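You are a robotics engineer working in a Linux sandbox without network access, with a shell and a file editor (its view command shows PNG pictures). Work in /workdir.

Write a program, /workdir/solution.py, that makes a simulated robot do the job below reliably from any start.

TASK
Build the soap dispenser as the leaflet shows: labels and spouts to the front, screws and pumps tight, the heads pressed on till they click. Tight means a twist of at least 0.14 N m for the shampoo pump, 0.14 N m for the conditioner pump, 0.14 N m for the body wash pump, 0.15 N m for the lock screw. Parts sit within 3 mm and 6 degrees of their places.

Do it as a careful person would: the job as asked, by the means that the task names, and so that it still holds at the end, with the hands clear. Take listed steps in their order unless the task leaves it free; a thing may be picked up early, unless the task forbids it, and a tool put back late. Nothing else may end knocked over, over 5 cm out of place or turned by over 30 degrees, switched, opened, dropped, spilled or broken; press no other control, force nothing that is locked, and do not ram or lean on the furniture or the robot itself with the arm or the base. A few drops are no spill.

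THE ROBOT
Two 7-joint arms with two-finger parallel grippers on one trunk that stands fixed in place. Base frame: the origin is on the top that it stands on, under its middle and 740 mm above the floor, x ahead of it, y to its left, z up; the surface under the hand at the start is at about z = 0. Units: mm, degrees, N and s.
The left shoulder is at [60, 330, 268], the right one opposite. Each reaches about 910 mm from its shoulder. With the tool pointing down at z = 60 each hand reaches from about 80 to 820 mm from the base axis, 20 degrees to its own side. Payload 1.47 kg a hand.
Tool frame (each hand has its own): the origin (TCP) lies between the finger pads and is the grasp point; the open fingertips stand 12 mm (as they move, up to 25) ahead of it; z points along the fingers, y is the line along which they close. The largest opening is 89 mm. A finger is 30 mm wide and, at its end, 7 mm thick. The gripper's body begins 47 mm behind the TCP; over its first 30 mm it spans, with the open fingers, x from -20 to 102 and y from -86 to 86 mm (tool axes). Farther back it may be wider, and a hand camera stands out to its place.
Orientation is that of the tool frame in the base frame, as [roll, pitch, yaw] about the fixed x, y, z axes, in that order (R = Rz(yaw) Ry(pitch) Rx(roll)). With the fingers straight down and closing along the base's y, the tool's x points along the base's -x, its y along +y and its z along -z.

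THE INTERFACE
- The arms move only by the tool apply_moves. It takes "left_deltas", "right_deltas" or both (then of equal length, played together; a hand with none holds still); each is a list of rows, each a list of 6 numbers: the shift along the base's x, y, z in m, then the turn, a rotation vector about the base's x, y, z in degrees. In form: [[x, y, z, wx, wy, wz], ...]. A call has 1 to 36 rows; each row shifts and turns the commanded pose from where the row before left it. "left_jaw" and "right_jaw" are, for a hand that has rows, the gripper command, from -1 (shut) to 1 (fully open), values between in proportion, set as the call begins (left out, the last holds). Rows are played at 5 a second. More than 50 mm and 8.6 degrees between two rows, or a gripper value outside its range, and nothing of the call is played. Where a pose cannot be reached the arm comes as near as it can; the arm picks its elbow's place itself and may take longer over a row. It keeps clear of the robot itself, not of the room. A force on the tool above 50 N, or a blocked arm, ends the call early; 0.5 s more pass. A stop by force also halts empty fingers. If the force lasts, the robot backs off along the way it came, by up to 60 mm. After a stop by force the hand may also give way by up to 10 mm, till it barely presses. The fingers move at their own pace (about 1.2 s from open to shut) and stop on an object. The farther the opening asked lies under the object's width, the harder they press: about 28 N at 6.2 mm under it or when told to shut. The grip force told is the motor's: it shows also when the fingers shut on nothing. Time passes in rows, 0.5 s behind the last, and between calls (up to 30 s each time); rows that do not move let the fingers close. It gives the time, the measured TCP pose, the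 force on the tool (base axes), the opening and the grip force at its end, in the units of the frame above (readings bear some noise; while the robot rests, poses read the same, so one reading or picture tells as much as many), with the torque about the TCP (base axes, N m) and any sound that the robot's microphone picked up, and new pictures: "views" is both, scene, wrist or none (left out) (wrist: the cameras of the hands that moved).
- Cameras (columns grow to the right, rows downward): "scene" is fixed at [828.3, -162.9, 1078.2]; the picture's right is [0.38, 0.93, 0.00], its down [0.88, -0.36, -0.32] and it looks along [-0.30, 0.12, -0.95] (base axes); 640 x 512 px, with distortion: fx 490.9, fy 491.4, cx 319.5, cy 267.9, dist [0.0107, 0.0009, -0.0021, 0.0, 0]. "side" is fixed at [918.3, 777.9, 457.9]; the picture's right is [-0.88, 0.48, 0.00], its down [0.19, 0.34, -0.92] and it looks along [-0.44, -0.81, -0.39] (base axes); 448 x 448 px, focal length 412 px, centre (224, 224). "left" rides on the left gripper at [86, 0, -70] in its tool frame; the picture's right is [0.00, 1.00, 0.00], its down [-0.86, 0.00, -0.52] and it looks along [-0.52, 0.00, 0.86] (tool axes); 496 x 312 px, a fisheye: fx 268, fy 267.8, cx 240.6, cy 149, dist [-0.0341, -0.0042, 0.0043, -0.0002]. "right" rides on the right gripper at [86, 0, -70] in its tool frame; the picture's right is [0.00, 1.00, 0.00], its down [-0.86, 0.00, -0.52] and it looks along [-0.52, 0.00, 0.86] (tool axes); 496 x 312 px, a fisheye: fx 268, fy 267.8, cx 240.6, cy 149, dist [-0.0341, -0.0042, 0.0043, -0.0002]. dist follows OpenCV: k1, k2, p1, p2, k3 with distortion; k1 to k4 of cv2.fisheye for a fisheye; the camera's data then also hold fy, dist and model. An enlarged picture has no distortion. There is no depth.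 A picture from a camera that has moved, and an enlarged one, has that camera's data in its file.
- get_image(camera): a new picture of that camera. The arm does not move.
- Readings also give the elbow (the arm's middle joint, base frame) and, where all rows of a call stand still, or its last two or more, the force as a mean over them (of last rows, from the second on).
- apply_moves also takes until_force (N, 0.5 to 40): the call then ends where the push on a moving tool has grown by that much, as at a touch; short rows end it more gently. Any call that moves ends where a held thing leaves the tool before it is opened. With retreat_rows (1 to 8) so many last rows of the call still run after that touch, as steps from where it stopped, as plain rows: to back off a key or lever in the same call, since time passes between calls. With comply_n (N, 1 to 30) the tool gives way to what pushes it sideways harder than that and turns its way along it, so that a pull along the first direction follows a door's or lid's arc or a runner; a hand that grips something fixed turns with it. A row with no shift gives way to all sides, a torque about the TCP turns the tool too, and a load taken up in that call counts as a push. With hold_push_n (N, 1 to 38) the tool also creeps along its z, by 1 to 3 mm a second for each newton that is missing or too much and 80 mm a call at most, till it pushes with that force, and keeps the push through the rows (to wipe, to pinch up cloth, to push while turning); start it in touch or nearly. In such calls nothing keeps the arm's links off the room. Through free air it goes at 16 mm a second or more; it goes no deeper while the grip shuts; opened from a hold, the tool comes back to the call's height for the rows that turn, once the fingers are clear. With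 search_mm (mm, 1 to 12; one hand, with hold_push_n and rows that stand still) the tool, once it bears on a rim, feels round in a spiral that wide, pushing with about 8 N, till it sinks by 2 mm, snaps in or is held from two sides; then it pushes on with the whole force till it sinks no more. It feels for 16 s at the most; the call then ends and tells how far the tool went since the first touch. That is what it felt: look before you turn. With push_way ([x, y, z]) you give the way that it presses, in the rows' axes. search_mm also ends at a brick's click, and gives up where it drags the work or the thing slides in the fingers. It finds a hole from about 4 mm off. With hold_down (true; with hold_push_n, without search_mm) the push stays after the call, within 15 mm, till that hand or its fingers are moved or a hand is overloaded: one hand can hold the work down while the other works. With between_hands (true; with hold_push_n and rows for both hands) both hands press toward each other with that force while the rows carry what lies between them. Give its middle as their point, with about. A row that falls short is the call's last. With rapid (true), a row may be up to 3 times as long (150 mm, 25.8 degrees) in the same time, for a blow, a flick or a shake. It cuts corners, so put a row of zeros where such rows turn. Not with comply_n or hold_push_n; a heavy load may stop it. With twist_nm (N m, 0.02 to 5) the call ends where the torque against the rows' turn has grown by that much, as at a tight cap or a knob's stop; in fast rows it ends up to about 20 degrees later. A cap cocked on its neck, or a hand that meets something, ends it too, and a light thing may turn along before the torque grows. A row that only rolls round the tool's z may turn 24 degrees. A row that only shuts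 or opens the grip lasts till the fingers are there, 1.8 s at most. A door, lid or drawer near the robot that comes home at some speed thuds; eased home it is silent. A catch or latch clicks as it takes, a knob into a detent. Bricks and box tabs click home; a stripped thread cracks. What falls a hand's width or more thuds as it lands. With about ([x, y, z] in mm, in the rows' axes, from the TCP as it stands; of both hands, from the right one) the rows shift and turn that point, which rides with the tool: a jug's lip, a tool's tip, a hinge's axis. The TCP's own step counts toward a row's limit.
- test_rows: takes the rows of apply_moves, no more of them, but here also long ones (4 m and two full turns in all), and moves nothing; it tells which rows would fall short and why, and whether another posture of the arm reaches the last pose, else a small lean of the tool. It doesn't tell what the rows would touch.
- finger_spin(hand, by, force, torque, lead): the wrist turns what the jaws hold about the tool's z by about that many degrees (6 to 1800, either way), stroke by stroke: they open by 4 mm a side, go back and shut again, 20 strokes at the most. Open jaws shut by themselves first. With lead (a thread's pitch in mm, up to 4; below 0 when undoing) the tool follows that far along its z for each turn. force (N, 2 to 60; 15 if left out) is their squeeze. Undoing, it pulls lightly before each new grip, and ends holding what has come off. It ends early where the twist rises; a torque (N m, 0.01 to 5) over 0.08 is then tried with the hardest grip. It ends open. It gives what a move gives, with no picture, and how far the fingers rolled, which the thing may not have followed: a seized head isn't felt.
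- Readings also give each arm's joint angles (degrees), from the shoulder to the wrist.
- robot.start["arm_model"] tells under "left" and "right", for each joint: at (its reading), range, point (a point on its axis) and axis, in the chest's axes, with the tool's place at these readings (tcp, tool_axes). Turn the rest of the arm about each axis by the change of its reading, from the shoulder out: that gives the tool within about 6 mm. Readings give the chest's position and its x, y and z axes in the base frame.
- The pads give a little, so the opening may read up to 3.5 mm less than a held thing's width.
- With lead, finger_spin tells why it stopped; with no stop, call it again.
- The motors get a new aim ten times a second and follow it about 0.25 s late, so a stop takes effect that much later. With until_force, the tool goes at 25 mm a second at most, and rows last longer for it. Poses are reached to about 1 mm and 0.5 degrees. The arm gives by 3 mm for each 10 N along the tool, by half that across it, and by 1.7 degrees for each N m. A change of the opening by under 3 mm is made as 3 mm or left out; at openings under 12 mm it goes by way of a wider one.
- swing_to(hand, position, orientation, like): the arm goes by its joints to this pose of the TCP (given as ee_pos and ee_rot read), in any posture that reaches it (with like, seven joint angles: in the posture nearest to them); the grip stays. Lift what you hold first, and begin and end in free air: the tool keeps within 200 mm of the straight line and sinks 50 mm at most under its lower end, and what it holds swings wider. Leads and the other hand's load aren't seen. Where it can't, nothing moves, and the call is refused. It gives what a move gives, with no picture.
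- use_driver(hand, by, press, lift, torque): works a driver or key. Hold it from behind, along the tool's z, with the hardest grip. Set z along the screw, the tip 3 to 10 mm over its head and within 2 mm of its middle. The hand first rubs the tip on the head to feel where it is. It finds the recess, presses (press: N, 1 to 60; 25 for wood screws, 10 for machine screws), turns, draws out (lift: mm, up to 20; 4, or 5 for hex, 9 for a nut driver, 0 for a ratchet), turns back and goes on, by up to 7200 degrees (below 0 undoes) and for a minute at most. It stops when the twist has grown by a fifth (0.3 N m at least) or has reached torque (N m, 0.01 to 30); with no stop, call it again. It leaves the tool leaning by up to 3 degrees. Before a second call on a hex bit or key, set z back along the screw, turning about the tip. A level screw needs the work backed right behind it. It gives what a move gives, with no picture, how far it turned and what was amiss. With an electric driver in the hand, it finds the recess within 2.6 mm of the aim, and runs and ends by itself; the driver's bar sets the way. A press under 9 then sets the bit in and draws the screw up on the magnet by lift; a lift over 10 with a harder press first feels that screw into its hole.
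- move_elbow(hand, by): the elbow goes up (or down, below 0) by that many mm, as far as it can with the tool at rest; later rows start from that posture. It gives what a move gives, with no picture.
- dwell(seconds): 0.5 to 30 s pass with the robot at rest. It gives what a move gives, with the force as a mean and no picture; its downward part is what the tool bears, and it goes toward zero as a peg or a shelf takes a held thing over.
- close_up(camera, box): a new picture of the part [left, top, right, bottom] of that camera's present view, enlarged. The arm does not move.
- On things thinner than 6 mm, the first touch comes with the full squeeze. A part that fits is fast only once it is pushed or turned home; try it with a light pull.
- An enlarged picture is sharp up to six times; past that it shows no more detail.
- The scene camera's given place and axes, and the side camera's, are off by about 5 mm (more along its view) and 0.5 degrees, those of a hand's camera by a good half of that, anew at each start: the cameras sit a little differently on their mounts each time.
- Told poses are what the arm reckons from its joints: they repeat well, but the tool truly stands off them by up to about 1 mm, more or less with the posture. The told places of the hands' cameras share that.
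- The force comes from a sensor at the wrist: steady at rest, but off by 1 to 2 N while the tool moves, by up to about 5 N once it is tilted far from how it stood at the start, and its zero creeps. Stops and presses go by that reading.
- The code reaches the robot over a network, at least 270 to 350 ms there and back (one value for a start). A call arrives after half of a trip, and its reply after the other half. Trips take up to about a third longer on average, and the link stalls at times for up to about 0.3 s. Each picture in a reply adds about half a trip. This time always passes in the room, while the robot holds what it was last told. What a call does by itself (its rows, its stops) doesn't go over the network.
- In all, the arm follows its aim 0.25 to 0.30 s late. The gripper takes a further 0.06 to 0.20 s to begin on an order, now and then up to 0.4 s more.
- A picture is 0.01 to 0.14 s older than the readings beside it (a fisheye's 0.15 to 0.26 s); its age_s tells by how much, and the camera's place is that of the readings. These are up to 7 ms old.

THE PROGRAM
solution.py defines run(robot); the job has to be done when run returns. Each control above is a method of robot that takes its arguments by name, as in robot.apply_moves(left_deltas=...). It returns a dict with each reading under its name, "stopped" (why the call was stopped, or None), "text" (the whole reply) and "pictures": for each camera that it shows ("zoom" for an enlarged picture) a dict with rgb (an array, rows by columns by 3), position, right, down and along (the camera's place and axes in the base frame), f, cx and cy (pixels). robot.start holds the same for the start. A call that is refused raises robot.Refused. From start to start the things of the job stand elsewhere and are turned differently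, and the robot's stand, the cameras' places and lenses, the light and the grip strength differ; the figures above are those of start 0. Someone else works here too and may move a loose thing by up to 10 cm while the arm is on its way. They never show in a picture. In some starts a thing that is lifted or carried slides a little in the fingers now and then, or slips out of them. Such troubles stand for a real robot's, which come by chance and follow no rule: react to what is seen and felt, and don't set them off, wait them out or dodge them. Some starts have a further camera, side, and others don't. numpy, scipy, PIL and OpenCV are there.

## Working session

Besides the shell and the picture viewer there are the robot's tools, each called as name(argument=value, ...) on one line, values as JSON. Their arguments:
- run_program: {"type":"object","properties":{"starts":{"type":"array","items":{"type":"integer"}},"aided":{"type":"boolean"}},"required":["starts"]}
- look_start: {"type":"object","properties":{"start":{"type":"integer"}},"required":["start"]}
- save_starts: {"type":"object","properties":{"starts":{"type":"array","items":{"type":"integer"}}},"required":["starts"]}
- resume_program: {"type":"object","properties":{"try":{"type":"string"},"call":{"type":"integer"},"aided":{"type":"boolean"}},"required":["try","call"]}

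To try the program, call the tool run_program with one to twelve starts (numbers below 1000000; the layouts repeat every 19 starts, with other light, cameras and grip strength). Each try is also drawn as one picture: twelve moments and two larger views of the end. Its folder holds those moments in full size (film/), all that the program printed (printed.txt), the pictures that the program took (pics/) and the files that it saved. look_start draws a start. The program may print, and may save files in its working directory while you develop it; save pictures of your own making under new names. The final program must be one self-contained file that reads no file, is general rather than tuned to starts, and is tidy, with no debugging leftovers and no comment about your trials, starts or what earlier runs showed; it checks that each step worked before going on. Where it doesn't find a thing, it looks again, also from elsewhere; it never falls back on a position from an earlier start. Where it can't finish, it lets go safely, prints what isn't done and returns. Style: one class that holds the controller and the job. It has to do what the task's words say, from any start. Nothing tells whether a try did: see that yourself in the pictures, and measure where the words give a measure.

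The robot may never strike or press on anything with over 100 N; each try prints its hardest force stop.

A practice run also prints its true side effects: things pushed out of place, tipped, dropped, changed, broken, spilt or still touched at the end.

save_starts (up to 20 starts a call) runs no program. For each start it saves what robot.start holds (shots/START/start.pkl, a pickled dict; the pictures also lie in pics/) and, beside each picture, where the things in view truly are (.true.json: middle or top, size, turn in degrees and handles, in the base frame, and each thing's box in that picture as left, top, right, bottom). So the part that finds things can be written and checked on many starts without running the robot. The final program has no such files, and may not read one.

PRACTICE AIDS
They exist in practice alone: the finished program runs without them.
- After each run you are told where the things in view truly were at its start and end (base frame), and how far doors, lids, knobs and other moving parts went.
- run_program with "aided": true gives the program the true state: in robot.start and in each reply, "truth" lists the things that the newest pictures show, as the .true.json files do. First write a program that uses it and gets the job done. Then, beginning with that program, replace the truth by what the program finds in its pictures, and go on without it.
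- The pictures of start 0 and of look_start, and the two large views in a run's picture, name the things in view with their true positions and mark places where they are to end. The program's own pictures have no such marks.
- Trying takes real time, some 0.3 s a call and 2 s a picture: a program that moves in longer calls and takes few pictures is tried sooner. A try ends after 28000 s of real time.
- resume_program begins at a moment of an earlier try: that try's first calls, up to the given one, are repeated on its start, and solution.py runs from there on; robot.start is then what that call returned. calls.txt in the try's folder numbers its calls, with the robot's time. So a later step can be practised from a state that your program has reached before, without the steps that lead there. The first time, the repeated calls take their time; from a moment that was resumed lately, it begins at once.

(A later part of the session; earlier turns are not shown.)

```bash
cd /workdir; cat src/b_vision.py; cat src/c_parts.py
```

```text
# ---------------------------------------------------------------- solid models

# An upright prism with a rounded rectangle as its outline. Its kind is "body", "hole", "mark"
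# (an outline drawn on a top) or "screen" (it hides things, but has no edges worth looking for).
Solid = namedtuple("Solid", "width depth radius low high x y kind", defaults=(0.0, 0.0, "body"))


def rod(diameter, low, high, x=0.0, y=0.0, kind="body"):
    return Solid(diameter, diameter, diameter / 2, low, high, x, y, kind)


@lru_cache(maxsize=None)
def outline(solid, step):
    """Points round a solid's outline, about step apart, and their outward normals."""
    points, normals = [], []
    half = np.array([solid.width, solid.depth]) / 2 - solid.radius
    corners = half * np.array([[1, 1], [-1, 1], [-1, -1], [1, -1]])
    for k in range(4):
        count = max(1, round(solid.radius * math.pi / 2 / step))
        angles = (k + (np.arange(count) + 0.5) / count) * math.pi / 2
        arc = np.stack([np.cos(angles), np.sin(angles)], 1)
        points.append(corners[k] + solid.radius * arc)
        normals.append(arc)
        side = corners[(k + 1) % 4] - corners[k]
        count = round(np.linalg.norm(side) / step)
        points.append(corners[k] + np.outer((np.arange(count) + 0.5) / max(count, 1), side))
        facing = np.array([math.cos((k + 1) * math.pi / 2), math.sin((k + 1) * math.pi / 2)])
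        points[-1] = points[-1] + solid.radius * facing
        normals.append(np.tile(facing, (count, 1)))
    return np.vstack(points) + [solid.x, solid.y], np.vstack(normals)


def reach(solid, directions):
    """How far a solid's outline extends along each of these level directions."""
    half = np.array([solid.width, solid.depth]) / 2 - solid.radius
    return np.abs(directions) @ half + solid.radius + directions @ [solid.x, solid.y]


def clearance(solid, points):
    """The distance of points from a solid, below zero inside it."""
    half = np.array([solid.width, solid.depth]) / 2 - solid.radius
    out = np.abs(points[..., :2] - [solid.x, solid.y]) - half
    level = np.linalg.norm(np.maximum(out, 0), axis=-1) + np.minimum(out.max(-1), 0) - solid.radius
    height = np.maximum(solid.low - points[..., 2], points[..., 2] - solid.high)
    return np.hypot(np.maximum(level, 0), np.maximum(height, 0)) + np.minimum(np.maximum(level, height), 0)


COMPASS = np.array([[math.cos(k * math.pi / 8), math.sin(k * math.pi / 8)] for k in range(16)])
FACES = np.vstack([np.column_stack([COMPASS, np.zeros(16)]), [[0, 0, 1], [0, 0, -1]]])


def hidden(model, points, eye):
    """Which points the model's solids hide from the eye (all in the model's frame)."""
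    result = np.zeros(len(points), bool)
    rays = eye - points
    start, rate = points @ FACES.T, rays @ FACES.T
    rate = np.where(np.abs(rate) < 1e-9, 1e-9, rate)
    for solid in model:
        if solid.kind in ("body", "screen"):
            limits = np.append(reach(solid, COMPASS), [solid.high, -solid.low]) - 0.25
            cross = (limits - start) / rate
            enter = np.maximum(np.where(rate < 0, cross, -np.inf).max(1), 0)
            result |= enter < np.minimum(np.where(rate > 0, cross, np.inf).min(1), 1)
    return result


def contour(model, eye, step):
    """Points on the model's edges, their tangents, and whether the eye sees them."""
    points, tangents, starts, open_ = [], [], [], []
    for solid in model:
        if solid.kind == "screen":
            continue
        rim, normals = outline(solid, step)
        along = np.column_stack([-normals[:, 1], normals[:, 0], np.zeros(len(rim))])
        for z in (solid.high,) if solid.kind == "mark" else (solid.high, solid.low):
            ring = np.column_stack([rim, np.full(len(rim), z)])
            start, seen = ring, np.ones(len(rim), bool)
            if solid.kind == "hole" and z == solid.low:
                start = ring + (eye - ring) * (solid.high - z) / max(eye[2] - z, 1e-6)
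                seen = clearance(solid._replace(high=np.inf), start) < -0.5
            points.append(ring), tangents.append(along), starts.append(start), open_.append(seen)
        if solid.kind == "body" and solid.high - solid.low > 5:
            angles = np.radians(np.arange(0.5, 360))
            round_ = np.stack([np.cos(angles), np.sin(angles)], 1)
            facing = round_ @ eye[:2] - reach(solid, round_) > 0
            half = np.array([solid.width, solid.depth]) / 2 - solid.radius
            count = round((solid.high - solid.low) / step)
            heights = solid.low + (np.arange(count) + 0.5) / max(count, 1) * (solid.high - solid.low)
            for normal in round_[facing != np.roll(facing, 1)]:
                foot = np.sign(normal) * half + solid.radius * normal + [solid.x, solid.y]
                line = np.column_stack([np.tile(foot, (count, 1)), heights])
                points.append(line), tangents.append(np.tile([0.0, 0.0, 1.0], (count, 1)))
                starts.append(line), open_.append(np.ones(count, bool))
    seen = np.concatenate(open_) & ~hidden(model, np.vstack(starts), eye)
    return np.vstack(points), np.vstack(tangents), seen


# ---------------------------------------------------------------- pictures

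def make_view(picture, mount, screens=()):
    """A picture with its camera's pose, corrected by mount. Screens: (model, pose) in its way."""
    told = np.eye(4)
    told[:3] = np.column_stack([picture[k] for k in ("right", "down", "along", "position")])
    told[:3, :3] = Rotation.from_matrix(told[:3, :3]).as_matrix()
    image = cv2.GaussianBlur(picture["rgb"].astype(np.float32), (0, 0), 0.9)
    return dict(picture, told=told, pose=told @ mount, image=image, screens=list(screens), fields={})


def project(view, points, pose=None):
    local = apply(inv(view["pose"] if pose is None else pose), points)
    x, y, z = local[..., 0], local[..., 1], local[..., 2]
    if view.get("model") == "fisheye":
        radius = np.hypot(x, y) + 1e-9
        angle = np.arctan2(radius, z)
        scale = angle * np.polyval(np.append(view["dist"][::-1], 1), angle ** 2) / radius
        x, y = x * scale, y * scale
    else:
        x, y = x / np.maximum(z, 1e-3), y / np.maximum(z, 1e-3)
        if view.get("model") == "radial":
            k1, k2, p1, p2, k3 = view["dist"]
            r2 = x * x + y * y
            gain = 1 + r2 * (k1 + r2 * (k2 + r2 * k3))
            x, y = (x * gain + 2 * p1 * x * y + p2 * (r2 + 2 * x * x),
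                    y * gain + 2 * p2 * x * y + p1 * (r2 + 2 * y * y))
    return np.stack([view["cx"] + view["f"] * x, view["cy"] + view.get("fy", view["f"]) * y], -1)


def sample(image, pixels):
    pixels = np.asarray(pixels, np.float32)
    grid = pixels.reshape(len(pixels), -1, 2)
    values = cv2.remap(image, grid, None, cv2.INTER_LINEAR, borderMode=cv2.BORDER_REPLICATE)
    return values.reshape(pixels.shape[:-1] + image.shape[2:])


def in_sight(view, points, others=()):
    pixels = project(view, points)
    seen = ((pixels > 3) & (pixels < np.array(view["image"].shape[1::-1]) - 4)).all(-1)
    for model, pose in view["screens"] + list(others):
        back = inv(pose)
        seen[seen] = ~hidden(model, apply(back, points[seen]), apply(back, view["pose"][:3, 3]))
    return seen


def grain(view, point):
    """The size of a pixel at a point, in mm."""
    return 0.1 / max(np.linalg.norm(np.diff(project(view, [point, point + 0.1 * view["pose"][:3, 0]]), axis=0)), 1e-3)


def visible_edges(view, model, pose, step, others=()):
    """The model's edge points that a view shows, with their pixels and normals in the picture."""
    points, tangents, seen = contour(model, apply(inv(pose), view["pose"][:3, 3]), step)
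    seen[seen] = in_sight(view, apply(pose, points[seen]), others)
    points, tangents = points[seen], tangents[seen]
    pixels = project(view, apply(pose, points))
    along = project(view, apply(pose, points + 0.1 * tangents)) - pixels
    along /= np.linalg.norm(along, axis=1, keepdims=True) + 1e-9
    return points, pixels, along[:, ::-1] * [1, -1]


def edge_field(image, blur):
    """Thin edges as a blurred field of doubled normal angles: about 1 long on a clear edge."""
    light = np.log(image + 14.0)
    gx, gy = (cv2.Sobel(light, cv2.CV_32F, dx, 1 - dx, scale=0.125) for dx in (1, 0))
    xx, yy, xy = (gx * gx).mean(2), (gy * gy).mean(2), (gx * gy).mean(2)
    power = xx + yy
    angle = 0.5 * np.arctan2(2 * xy, xx - yy)
    rows, columns = np.indices(power.shape, np.float32)
    ridge = np.ones(power.shape, bool)
    for way in (1, -1):
        ridge &= power >= cv2.remap(power, columns + way * np.cos(angle), rows + way * np.sin(angle), cv2.INTER_LINEAR)
    field = np.dstack([xx - yy, 2 * xy]) * (ridge / (power + 0.02 ** 2))[..., None]
    field = cv2.GaussianBlur(field.astype(np.float32), (0, 0), blur) * (2.5 * blur)
    return field / np.maximum(np.linalg.norm(field, axis=2, keepdims=True), 1)


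def doubled(normals):
    return np.stack([normals[..., 0] ** 2 - normals[..., 1] ** 2, 2 * normals[..., 0] * normals[..., 1]], -1)


def nearest_edges(view, pixels, normals, window):
    """For each pixel the offset along its normal to the best edge within window, and its trust."""
    offsets = np.arange(-math.ceil(window) - 2, math.ceil(window) + 2.1, 0.5)
    line = pixels[:, None] + offsets[None, :, None] * normals[:, None]
    sideways = normals[:, None, ::-1] * [1.2, -1.2]
    profile = sum(sample(view["image"], line + k * sideways) for k in (-1, 0, 1)) / 3
    slope = np.sqrt(((profile[:, 2:] - profile[:, :-2]) ** 2).mean(2))
    contrast = slope / (profile[:, 1:-1].mean(2) + 14.0)
    peak = (slope[:, 1:-1] >= slope[:, 2:]) & (slope[:, 1:-1] > slope[:, :-2])
    trust = peak * contrast[:, 1:-1] ** 2 / (contrast[:, 1:-1] ** 2 + 0.02 ** 2)
    best = np.argmax(trust * np.exp(-(offsets[2:-2] / window) ** 2), axis=1)
    index = np.arange(len(best))
    before, at, after = (slope[index, best + k] for k in range(3))
    found = offsets[2:-2][best] + 0.25 * np.clip((after - before) / (2 * at - before - after + 1e-6), -1, 1)
    return found, trust[index, best] * (np.abs(found) <= window)


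def motion(view, points, pose, camera=False):
    """How the pixels of model points move with six small steps of the model, or of the camera."""
    base = project(view, apply(pose, points))
    steps = [nudge(step) for step in 0.01 * np.eye(6)]
    moved = [project(view, apply(pose, points), view["pose"] @ step) if camera
             else project(view, apply(pose @ step, points)) for step in steps]
    return (np.stack(moved, -1) - base[..., None]) / 0.01


def spacing(model):
    """A step between edge points that suits the model's size."""
    size = max(max(s.width, s.depth, s.high - s.low) for s in model if s.kind != "screen")
    return float(np.clip(size / 50, 0.6, 2.5))


def edge_terms(view, model, pose, window, others=(), camera=False):
    """Linear equations (rows, offsets, weights) that draw a model onto the edges of one view."""
    points, pixels, normals = visible_edges(view, model, pose, spacing(model), others)
    if len(points) < 5:
        return np.zeros((0, 12 if camera else 6)), np.zeros(0), np.zeros(0)
    size = grain(view, apply(pose, points.mean(0)))
    window = max(window / size, 1.5)
    offsets, trust = nearest_edges(view, pixels, normals, window)
    moves = [motion(view, points, pose)] + ([motion(view, points, pose, True)] if camera else [])
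    rows = np.einsum("ni,nij->nj", normals, np.concatenate(moves, -1))
    return rows, offsets, trust / (1 + (offsets / (0.4 * window)) ** 2)


def agreement(views, model, pose, others=(), window=0.45):
    """The share of the model's visible edges that the views bear out."""
    trusts = [np.zeros(5)]
    for view in views:
        points, pixels, normals = visible_edges(view, model, pose, spacing(model), others)
        if len(points):
            near = max(window / grain(view, apply(pose, points.mean(0))), 1.0)
            trusts.append(nearest_edges(view, pixels, normals, near)[1])
    return float(np.concatenate(trusts).mean())


def refine(views, model, pose, slack, others=(), windows=(1.5, 1.0, 0.7, 0.5, 0.4, 0.4)):
    """Draws a pose onto the nearest edges. Slack: how free each of its six steps is, 0 for fixed."""
    slack = np.asarray(slack, float)
    total = np.zeros(6)
    for window in windows:
        terms = [edge_terms(view, model, pose, window, others) for view in views]
        rows, offsets, weights = (np.concatenate(part) for part in zip(*terms))
        rows = rows * slack
        normal = rows.T @ (rows * 0.2 * weights[:, None]) + np.eye(6)
        step = np.linalg.solve(normal, rows.T @ (0.2 * weights * offsets) - total)
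        total += step
        pose = pose @ nudge(step * slack)
    return pose


def scan(views, model, pose, spans, step, others=(), keep=3):
    """Tries a lattice of small steps (spans: six half widths) from a pose; gives the best few."""
    spans = np.asarray(spans, float)
    lever = max(max(abs(s.x) + s.width / 2, abs(s.y) + s.depth / 2, abs(s.low), abs(s.high))
                for s in model if s.kind != "screen")
    pitches = np.array([step] * 3 + [math.degrees(1.5 * step / lever)] * 3)
    axes = [np.linspace(-s, s, 2 * math.ceil(s / p) + 1) for s, p in zip(spans, pitches)]
    lattice = np.stack(np.meshgrid(*axes, indexing="ij"), -1).reshape(-1, 6).astype(np.float32)
    scores = np.zeros(len(lattice))
    for view in views:
        points, pixels, normals = visible_edges(view, model, pose, spacing(model), others)
        if len(points) < 5:
            continue
        every = slice(None, None, 1 + len(points) // 250)
        blur = round(max(0.6 * step / grain(view, apply(pose, points.mean(0))), 1.0), 1)
        if blur not in view["fields"]:
            view["fields"][blur] = edge_field(view["image"], blur)
        moves = motion(view, points[every], pose).astype(np.float32)
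        for first in range(0, len(lattice), 4000):
            moved = pixels[every] + np.tensordot(lattice[first:first + 4000], moves, (1, 2))
            values = sample(view["fields"][blur], moved) * doubled(normals[every])
            scores[first:first + 4000] += np.maximum(values.sum(2), 0).sum(1) * every.step
    poses = []
    for _ in range(keep):
        best = lattice[np.argmax(scores)]
        poses.append(pose @ nudge(best))
        scores[(np.abs(lattice - best) <= 2.5 * pitches).all(1)] = -1
    return poses


def fit(views, model, pose, spans, others=(), step=1.0):
    """The pose near this one that suits the views best, and their agreement with it."""
    poses = [refine(views, model, start, spans, others, (1.2 * step, 0.8 * step, 0.6, 0.4, 0.4))
             for start in scan(views, model, pose, spans, step, others)]
    scores = [agreement(views, model, each, others) for each in poses]
    return poses[int(np.argmax(scores))], max(scores)


def calibrate(views, model, pose, mount, windows):
    """Finds a camera's mount together with the pose of a level model that all its views show."""
    slack = np.array([5, 5, 0.3, 0.03, 0.03, 2, 3, 3, 3, 0.4, 0.4, 0.4])
    for window in windows:
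        terms = [edge_terms(view, model, pose, window, camera=True) for view in views]
        rows, offsets, weights = (np.concatenate(part) for part in zip(*terms))
        rows = rows * slack
        step = np.linalg.solve(rows.T @ (rows * 0.1 * weights[:, None]) + np.eye(12),
                               rows.T @ (0.1 * weights * offsets)) * slack
        pose, mount = pose @ nudge(step[:6] * [1, 1, 0, 0, 0, 1]), mount @ nudge(step[6:])
        for view in views:
            view["pose"] = view["told"] @ mount
    return pose, mount


# ---------------------------------------------------------------- the parts

# Models stand on z = 0 with their front toward -y. A search looks for their outline at level.
# Period: the turn after which a part looks the same.
Part = namedtuple("Part", "model level period colour")

TRAY_FLOOR = 4.0
PLATE, POST_TOP = 9.0, 115.0
POCKET_Y, POCKET_PITCH, POST_X, PAN_Y = 20.0, 62.3, 104.5, -34.2
COLOURS = ("orange", "green", "blue")  # from left to right, as on the leaflet

STAND = (Solid(229.6, 120, 1, 0, PLATE),
         Solid(180.8, 54.1, 1.5, PLATE, 19.3, 0, POCKET_Y),
         *(Solid(47.7, 47.7, 0.1, PLATE, 19.3, k * POCKET_PITCH, POCKET_Y, "hole") for k in (-1, 0, 1)),
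         Solid(178, 47.5, 1.5, PLATE, 13.2, 0, PAN_Y), Solid(172.4, 42, 0.1, PLATE, 13.2, 0, PAN_Y, "hole"),
         *(rod(14, PLATE, POST_TOP, k * POST_X, POCKET_Y) for k in (-1, 1)),
         *(rod(6.1, POST_TOP, POST_TOP, k * POST_X, POCKET_Y, "mark") for k in (-1, 1)))
PAN = (Solid(170, 40, 2, 0, 14), Solid(164.5, 34.5, 0.1, 3, 14, 0, 0, "hole"))
GRID = (Solid(162, 32, 1.5, 0, 3), Solid(24, 8, 1.5, 3, 23),
        *(Solid(4.4, 22.2, 0.1, 3, 3, side * (22 + 10.52 * k), 0, "mark") for side in (-1, 1) for k in range(6)))
FLASK = (Solid(46, 46, 5.3, 0, 104.6), rod(24.7, 104.6, 126), rod(17.2, 126, 126, kind="mark"))
YOKE = (Solid(228, 40, 8.2, 0, 6), *(rod(27, 0, 6, k * POCKET_PITCH, 0, "hole") for k in (-1, 0, 1)),
        *(rod(7.3, 0, 6, k * POST_X, 0, "hole") for k in (-1, 1)))
SCREW = (rod(5.9, 0, 18), rod(9.9, 18, 24), rod(5.8, 24, 24, kind="mark"))
PUMP = (rod(4.1, 0, 82), rod(13, 92, 105), rod(33, 105, 122.2), rod(30.4, 123.5, 123.5, kind="mark"),
        rod(7.3, 123.5, 138.6))
HEAD = (rod(22, 0, 17), rod(19.2, 18, 18, kind="mark"), Solid(7.7, 36, 1.5, 12, 17, 0, -28))
KEY = (rod(5.4, 0, 92), Solid(55.6, 17.4, 4, 94, 110.3))
BLOCK = (Solid(72, 22, 2, 0, 12), *(rod(6.6, 12, 12, k * 22, 0, "mark") for k in (-1, 1)),
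         Solid(30, 30, 2, 0, 40, 70, 0))

PARTS = {"stand": Part(STAND, 14, 360, None), "pan": Part(PAN, 14, 180, None),
         "grid": Part(GRID, 3, 180, None), "yoke": Part(YOKE, 6, 180, None),
         "key": Part(KEY, 110, 180, "yellow"), "block": Part(BLOCK, 12, 360, "wood"),
         **{f"{colour} flask": Part(FLASK, 104, 90, colour) for colour in COLOURS},
         **{f"{colour} pump": Part(PUMP, 122, 0, colour) for colour in COLOURS},
         **{f"{colour} head": Part(HEAD, 17, 360, colour) for colour in COLOURS}}
```

```bash
cd /workdir; cat dev/xlib.py; cat dev/vis.py; cat dev/reach.py; cat pv.py mont.py; ls runs shots dev
```

```text
import numpy as np, cv2, pickle, math
from scipy.spatial.transform import Rotation as Rot
np.set_printoptions(suppress=True,precision=2,linewidth=160)
def Rz(a): return Rot.from_euler('z',a,degrees=True).as_matrix()
def Ry(a): return Rot.from_euler('y',a,degrees=True).as_matrix()
def Rx(a): return Rot.from_euler('x',a,degrees=True).as_matrix()
def down(yaw,pitch=0): return Rz(yaw)@Rx(180)@Ry(pitch)   # tool x has azimuth yaw
def wrap(a,p=360): return (a+p/2)%p-p/2
def project(c,P):
    d=np.asarray(P,float)-c['position']; X=d@c['right']; Y=d@c['down']; Z=d@c['along']
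    if c.get('model')=='fisheye':
        r=np.hypot(X,Y)+1e-9; t=np.arctan2(r,Z); k=c['dist']; t2=t*t
        s=t*(1+t2*(k[0]+t2*(k[1]+t2*(k[2]+t2*k[3]))))/r; x,y=X*s,Y*s
    else:
        x,y=X/Z,Y/Z
        if c.get('model')=='radial':
            k=c['dist']; r2=x*x+y*y; g=1+r2*(k[0]+r2*(k[1]+r2*k[4]))
            x,y=x*g+2*k[2]*x*y+k[3]*(r2+2*x*x),y*g+k[2]*(r2+2*y*y)+2*k[3]*x*y
    return np.stack([c['cx']+c['f']*x,c['cy']+c.get('fy',c['f'])*y],-1)
class X:
    def __init__(s,robot):
        s.r=robot; s.last=robot.start; s.pics=[]; s.cams=dict(robot.start['pictures']); s.truth={}
        s.note(robot.start)
    def note(s,r):
        if 'left_ee_pos' in r: s.last=r
        for t in r.get('truth',{}).get('things',[]) if isinstance(r.get('truth'),dict) else r.get('truth',[]) or []:
            s.truth[t['name']]=t
        for k,v in r.get('pictures',{}).items():
            if k!='zoom': s.cams[k]=v
        return r
    def pose(s,h): return np.array(s.last[h+'_ee_pos'],float),Rot.from_euler('xyz',s.last[h+'_ee_rot'],degrees=True).as_matrix()
    def yaw(s,h):
        R=s.pose(h)[1]; return math.degrees(math.atan2(R[1,1],R[0,1]))+90
    def show(s,h,tag=''):
        r=s.last; print(tag,h,'t',r['t'],r[h+'_ee_pos'],r[h+'_ee_rot'],'F',r[h+'_wrist_force'],'T',r[h+'_torque'],'gap',r[h+'_finger_gap'],r[h+'_gripper_force'],'J',r[h+'_joint angles'],r['stopped'] or '')
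    def rows(s,h,rows,**k):
        if 'jaw' in k: k[h+'_jaw']=k.pop('jaw')
        return s.note(s.r.apply_moves(**{h+'_deltas':[list(map(float,x)) for x in rows]},**k))
    def move(s,h,p=None,R=None,step=35,**k):
        p0,R0=s.pose(h); p=p0 if p is None else np.array(p,float); R=R0 if R is None else R
        w=Rot.from_matrix(R@R0.T).as_rotvec(degrees=True)
        n=max(1,math.ceil(max(np.linalg.norm(p-p0)/step,np.linalg.norm(w)/8)))
        return s.rows(h,[list((p-p0)/n/1000)+list(w/n)]*n,**k)
    def turn(s,h,a,**k):
        n=math.ceil(abs(a)/20); return s.rows(h,[[0,0,0,0,0,a/n]]*n,**k)
    def goto(s,h,p,yaw,pitch=0,**k):
        # turn the way that keeps joint 7 in range
        p0,R0=s.pose(h); sg=1 if h=='left' else -1; sh=np.array([60,330*sg])
        az=lambda q: math.degrees(math.atan2(*(np.array(q[:2])-sh)[::-1]))
        j=s.last[h+'_joint angles'][6]; d=wrap(yaw-s.yaw(h)); daz=wrap(az(p)-az(p0))
        d=min([d,d-360,d+360],key=lambda d:abs(j+sg*(d-daz)))
        if abs(d)>100: s.turn(h,d-np.sign(d)*10)
        return s.move(h,p,down(yaw,pitch),**k)
    def pic(s,cam,tag=''):
        r=s.note(s.r.get_image(camera=cam)); c=dict(r['pictures'][cam]); s.keep(c,cam,tag); return c
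    def keep(s,c,cam,tag):
        c['tag']=tag; c['cam']=cam
        if cam in('left','right'): c['tool']=s.pose(cam)
        s.pics.append(c)
    def zoom(s,cam,P,half,tag=''):
        c=dict(s.cams[cam])
        if cam in('left','right'):
            p,R=s.pose(cam); c.update(position=p+R@[86,0,-70],right=R@[0,1,0],down=R@[-.855,0,-.518],along=R@[-.518,0,.855])
        u=project(c,P); H,W=c['rgb'].shape[:2]; hw=max(W/12,half*c['f']/np.linalg.norm(P-c['position'])); hh=hw
        hw=min(hw,W/2-1);hh=min(hh,H/2-1)
        u=np.clip(u,[hw,hh],[W-hw,H-hh])
        r=s.note(s.r.close_up(camera=cam,box=[int(round(v)) for v in (u[0]-hw,u[1]-hh,u[0]+hw,u[1]+hh)])); z=dict(r['pictures']['zoom']); s.keep(z,cam,tag); return z
    def save(s,name='pics.pkl'): pickle.dump((s.pics,s.truth),open(name,'wb'))
    def T(s,name): t=s.truth[name]; return np.array(t['centre']),t['yaw']
    def tile(s,x0,x1,y0,y1,tag):
        c=s.cams['scene']; H,W=c['rgb'].shape[:2]
        u=project(c,np.array([[a,b,z] for a in(x0,x1) for b in(y0,y1) for z in(0,100)],float))
        lo=np.clip(u.min(0),0,[W,H]); hi=np.clip(u.max(0),0,[W,H])
        r=s.note(s.r.close_up(camera='scene',box=[int(lo[0]),int(lo[1]),int(hi[0]),int(hi[1])])); z=dict(r['pictures']['zoom']); s.keep(z,'scene',tag); return z
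    def park(s):
        D={}
        for h,sg in(('left',1),('right',-1)):
            p0,R0=s.pose(h); j=s.last[h+'_joint angles'][6]
            d=wrap(38*sg-s.yaw(h)); d=min([d,d-360,d+360],key=lambda d:abs(j+sg*d))
            D[h+'_deltas']=[list((np.array([330,540*sg,330])-p0)/12000)+[0,0,0]]*12+[[0,0,0,0,0,d/12]]*12
        return s.note(s.r.apply_moves(**{k:[[float(a) for a in r] for r in v] for k,v in D.items()}))
import sys,pickle,glob,time; sys.path.insert(0,'/workdir')
from mont import mont
for f in sorted(glob.glob('/workdir/src/[a-d]_*.py')): exec(compile(open(f).read(),f,'exec'))
np.set_printoptions(suppress=True,precision=2,linewidth=160)
def draw(view,items,gain=1.3,scale=1,others=()):
    im=(255*(view['rgb'][...,::-1]/255.)**(1/gain)).astype(np.uint8).copy()
    if scale!=1: im=cv2.resize(im,None,fx=scale,fy=scale,interpolation=cv2.INTER_CUBIC)
    for model,pose in items:
        pts,px,n=visible_edges(view,model,pose,spacing(model),others)
        if not len(pts): continue
        o,t=nearest_edges(view,px,n,max(.45/grain(view,apply(pose,pts.mean(0))),1))
        for p,k in zip(px,t): cv2.circle(im,tuple(int(v) for v in((p+.5)*scale-.5)*16),14,(0,255,0) if k>.5 else(0,0,255),-1,cv2.LINE_AA,4)
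    return im
def xyzw(p): return np.array([*p[:3,3],yaw_of(p),lean_of(p)])
def dims(groups,build,par,free,windows=(1,.7,.5,.4,.4,.3,.3),slack=(3,3,0,0,0,2)):
    """groups: list of [views,pose]; fits named dims + poses"""
    par=dict(par); slack=np.array(slack,float)
    for w in windows:
        A=[];b=[];W=[]; m=build(**par); st=spacing(m); n=len(free)+6*len(groups)
        for gi,(views,pose) in enumerate(groups):
            for v in views:
                eye=apply(inv(pose),v['pose'][:3,3]); P,T,s=contour(m,eye,st); s[s]=in_sight(v,apply(pose,P[s]))
                pts,px,nn=visible_edges(v,m,pose,st)
                if len(pts)<5: continue
                win=max(w/grain(v,apply(pose,pts.mean(0))),1.5); o,t=nearest_edges(v,px,nn,win)
                R=np.zeros((len(pts),n)); R[:,len(free)+6*gi:len(free)+6*gi+6]=np.einsum('ni,nij->nj',nn,motion(v,pts,pose))*slack
                for k,f in enumerate(free):
                    for e in(1e-4,-1e-4):
                        P2=contour(build(**{**par,f:par[f]+e}),eye,st)[0]
                        if len(P2)==len(P) and np.abs(P2-P).max()<.01: R[:,k]=((project(v,apply(pose,P2[s]))-px)*nn).sum(1)/e; break
                A.append(R);b.append(o);W.append(t/(1+(o/(.4*win))**2))
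        A=np.vstack(A);b=np.concatenate(b);W=np.concatenate(W)
        x=np.linalg.solve(A.T@(A*W[:,None])+np.eye(n)*3,A.T@(W*b))
        for k,f in enumerate(free): par[f]+=x[k]
        for gi,g in enumerate(groups): g[1]=g[1]@nudge(x[len(free)+6*gi:len(free)+6*gi+6]*slack)
    print({k:round(float(v),2) for k,v in par.items()},'rms px',round(float(np.sqrt((W*b*b).sum()/W.sum())),2))
    return par
exec(open('/workdir/dev/vis.py').read())
import json
from scipy.optimize import least_squares
d=pickle.load(open('shots/0/start.pkl','rb')); M=d['arm_model']['left']
def fk(q):
    T=np.eye(4)
    for a,p,ax,x in zip(M['at'],M['point'],M['axis'],q):
        ax=np.array(ax)/np.linalg.norm(ax); T=T@shift(*p)@turn(*(ax*(x-a)))@shift(*-np.array(p))
    E=np.eye(4); E[:3,:3]=np.array(M['tool_axes']).T; E[:3,3]=M['tcp']
    return shift(0,0,268)@T@E
print(np.linalg.norm(np.array(M['point'][3])-M['point'][0]),np.linalg.norm(np.array(M['point'][3])-M['point'][4]),M['point'][4],M['tcp'])
print(xyzw(fk([40.8, 42.2, -24.2, 95.8, 22.3, 46.4, 6.7])),xyzw(fk([1.3, 64.7, 6.4, 28.3, -3.2, 120.2, 5.2])))
L=max(np.linalg.norm((fk([0,0,0,j,0,0,0])@shift(*apply(inv(fk(M['at'])),np.array(M['point'][4])+[0,0,268])))[:3,3]-[60,330,268]) for j in range(0,60)); print('L',L, apply(inv(fk(M['at'])),np.array(M['point'][4])+[0,0,268]))
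for z in(30,140,170,240,275): print(z,[round(math.sqrt(L*L-(z+247*math.cos(t)-76*math.sin(t)-268)**2)+76*math.cos(t)+247*math.sin(t)) for t in np.radians([0,10,20,30,45])])
for s in range(19):
    t=[t for t in json.load(open(f'shots/{s}/pics/000_scene.true.json'))['things'] if 'stand' in t['name']][0]
    S=flat(*t['centre'],t['yaw']); pts=apply(S,[[x,20,0] for x in(-104.5,-62,0,62,104.5)])[:,:2]
    print(s,np.linalg.norm(pts-[60,330],axis=1).round(),np.linalg.norm(pts-[60,-330],axis=1).round())
import sys,pickle,cv2
from mont import mont
P,T=pickle.load(open(sys.argv[1],'rb'))
idx=eval(sys.argv[4]) if len(sys.argv)>4 else range(len(P))
ims=[]
for i in idx:
    im=P[i]['rgb'][...,::-1].copy(); cv2.putText(im,f"{i} {P[i].get('tag','')}",(3,14),0,.5,(0,255,255),1); ims.append(im)
mont(ims,'pics/a.jpg',int(sys.argv[2]),float(sys.argv[3]))
import sys,cv2,numpy as np
def mont(files,out,cols=2,scale=1.0):
    ims=[cv2.imread(f) if isinstance(f,str) else f for f in files]
    ims=[cv2.resize(i,None,fx=scale,fy=scale,interpolation=cv2.INTER_AREA if scale<1 else cv2.INTER_CUBIC) for i in ims]
    h=max(i.shape[0] for i in ims); w=max(i.shape[1] for i in ims)
    rows=(len(ims)+cols-1)//cols
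    M=np.zeros((rows*h,cols*w,3),np.uint8)
    for k,i in enumerate(ims):
        M[k//cols*h:k//cols*h+i.shape[0],k%cols*w:k%cols*w+i.shape[1]]=i
    cv2.imwrite(out,M)
if __name__=='__main__':
    mont(sys.argv[4:],sys.argv[1],int(sys.argv[2]),float(sys.argv[3]))
dev:
col.py
e1.py
e2.py
e3.py
e4.py
m1.py
m2.py
m3.py
meas.py
mount1_left.pkl
reach.py
vis.py
xlib.py

runs:
002_start9
003_start1
004_start1
005_start10
005_start11
005_start14
005_start15
005_start17
005_start2
005_start3
005_start6
006_start2

shots:
0
1
10
11
12
13
14
15
16
17
18
2
3
4
5
6
7
8
9
```

View /workdir/start0/pics/000_scene.png

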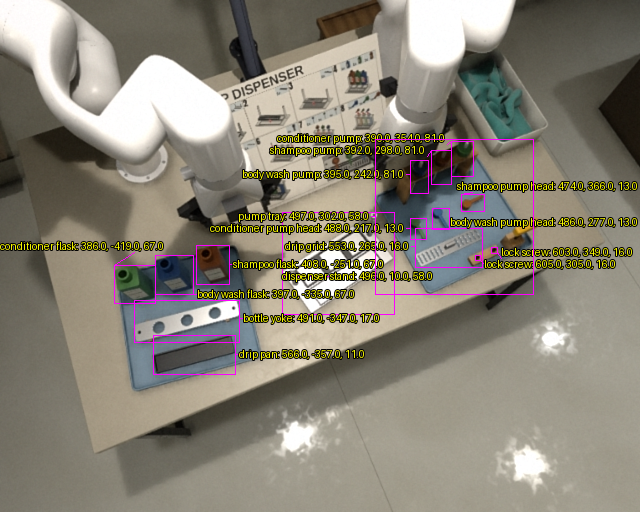

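```bash
cd /workdir; python3 - <<'E'
import json
for s in range(19):
    T=json.load(open(f'shots/{s}/pics/000_scene.true.json'))['things']
    if s==0:
        for t in T: print(t)
    print(s,' | '.join(f"{t['name'][:14]} {t['centre']} {t['yaw']}" for t in T if 'stand' in t['name'] or 'tray' in t['name']))
E
python3 pv.py runs/005_start2/pics.pkl 3 0.9 "[1,2,3]"
```

```text
{'name': 'dispenser stand', 'centre': [496.0, 10.0, 58.0], 'size': [230.0, 120.0, 115.0], 'yaw': 102.0, 'tilt': 0, 'foot_top_z': [0.0, 115.0], 'box': [282, 212, 394, 314]}
{'name': 'shampoo flask', 'centre': [408.0, -251.0, 67.0], 'size': [46.0, 46.0, 126.0], 'yaw': 83.0, 'tilt': 0, 'foot_top_z': [4.0, 130.0], 'box': [196, 245, 229, 284]}
{'name': 'body wash flask', 'centre': [397.0, -335.0, 67.0], 'size': [46.0, 46.0, 126.0], 'yaw': 83.0, 'tilt': 0, 'foot_top_z': [4.0, 130.0], 'box': [155, 255, 193, 294]}
{'name': 'conditioner flask', 'centre': [386.0, -419.0, 67.0], 'size': [46.0, 46.0, 126.0], 'yaw': 83.0, 'tilt': 0, 'foot_top_z': [4.0, 130.0], 'box': [114, 265, 155, 303]}
{'name': 'drip grid', 'centre': [553.0, 265.0, 16.0], 'size': [162.0, 32.0, 23.0], 'yaw': 93.0, 'tilt': 0, 'foot_top_z': [4.0, 27.0], 'box': [415, 228, 482, 267]}
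{'name': 'bottle yoke', 'centre': [491.0, -347.0, 17.0], 'size': [228.0, 40.0, 6.0], 'yaw': 83.0, 'tilt': 0, 'foot_top_z': [14.0, 20.0], 'box': [134, 300, 239, 342]}
{'name': 'drip pan', 'centre': [566.0, -357.0, 11.0], 'size': [170.0, 40.0, 14.0], 'yaw': 83.0, 'tilt': 0, 'foot_top_z': [4.0, 18.0], 'box': [153, 335, 235, 374]}
{'name': 'shampoo pump', 'centre': [392.0, 298.0, 81.0], 'size': [33.0, 33.0, 139.0], 'yaw': 93.0, 'tilt': 0, 'foot_top_z': [11.0, 150.0], 'box': [431, 150, 451, 184]}
{'name': 'body wash pump', 'centre': [395.0, 242.0, 81.0], 'size': [33.0, 33.0, 139.0], 'yaw': 93.0, 'tilt': 0, 'foot_top_z': [11.0, 150.0], 'box': [410, 160, 428, 193]}
{'name': 'conditioner pump', 'centre': [390.0, 354.0, 81.0], 'size': [33.0, 33.0, 139.0], 'yaw': 93.0, 'tilt': 0, 'foot_top_z': [11.0, 150.0], 'box': [451, 141, 473, 176]}
{'name': 'shampoo pump head', 'centre': [474.0, 366.0, 13.0], 'size': [22.0, 57.0, 18.0], 'yaw': -175.0, 'tilt': 0, 'foot_top_z': [4.0, 22.0], 'box': [461, 194, 484, 211]}
{'name': 'conditioner pump head', 'centre': [488.0, 217.0, 13.0], 'size': [22.0, 57.0, 18.0], 'yaw': 93.0, 'tilt': 0, 'foot_top_z': [4.0, 22.0], 'box': [410, 218, 426, 239]}
{'name': 'lock screw', 'centre': [603.0, 349.0, 16.0], 'size': [10.0, 10.0, 24.0], 'yaw': 93.0, 'tilt': 0, 'foot_top_z': [4.0, 28.0], 'box': [491, 247, 497, 253]}
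{'name': 'body wash pump head', 'centre': [486.0, 277.0, 13.0], 'size': [22.0, 57.0, 18.0], 'yaw': 93.0, 'tilt': 0, 'foot_top_z': [4.0, 22.0], 'box': [432, 208, 449, 229]}
{'name': 'lock screw', 'centre': [605.0, 305.0, 16.0], 'size': [10.0, 10.0, 24.0], 'yaw': 93.0, 'tilt': 0, 'foot_top_z': [4.0, 28.0], 'box': [475, 255, 480, 260]}
{'name': 'pump tray', 'centre': [497.0, 302.0, 58.0], 'size': [280.0, 270.0, 116.0], 'yaw': 93.0, 'tilt': 0, 'foot_top_z': [0.0, 116.0], 'box': [375, 139, 533, 294]}
0 dispenser stan [496.0, 10.0, 58.0] 102.0 | pump tray [497.0, 302.0, 58.0] 93.0
1 dispenser stan [492.0, 5.0, 58.0] 111.0 | pump tray [499.0, 299.0, 58.0] 88.0
2 dispenser stan [488.0, -3.0, 58.0] 22.0
3 dispenser stan [449.0, 70.0, 58.0] 9.0 | pump tray [484.0, 309.0, 58.0] 89.0
4 dispenser stan [460.0, 23.0, 58.0] 22.0 | pump tray [480.0, 359.0, 58.0] 88.0
5 dispenser stan [478.0, -14.0, 58.0] -83.0 | pump tray [491.0, 298.0, 58.0] 86.0
6 dispenser stan [537.0, -1.0, 58.0] 110.0
7 dispenser stan [503.0, -38.0, 58.0] -155.0 | pump tray [497.0, 305.0, 58.0] 86.0
8 dispenser stan [484.0, 55.0, 58.0] 145.0
9 dispenser stan [561.0, 32.0, 58.0] 153.0
10 dispenser stan [557.0, -82.0, 58.0] -82.0
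11 dispenser stan [539.0, 96.0, 58.0] -17.0
12 dispenser stan [528.0, 6.0, 58.0] -34.0
13 dispenser stan [551.0, 50.0, 58.0] -37.0
14 dispenser stan [423.0, -34.0, 58.0] 29.0 | pump tray [425.0, 265.0, 58.0] 90.0
15 dispenser stan [525.0, -105.0, 58.0] 145.0
16 dispenser stan [536.0, 51.0, 58.0] -105.0
17 dispenser stan [537.0, 77.0, 58.0] -111.0
18 dispenser stan [558.0, -124.0, 58.0] 32.0
```

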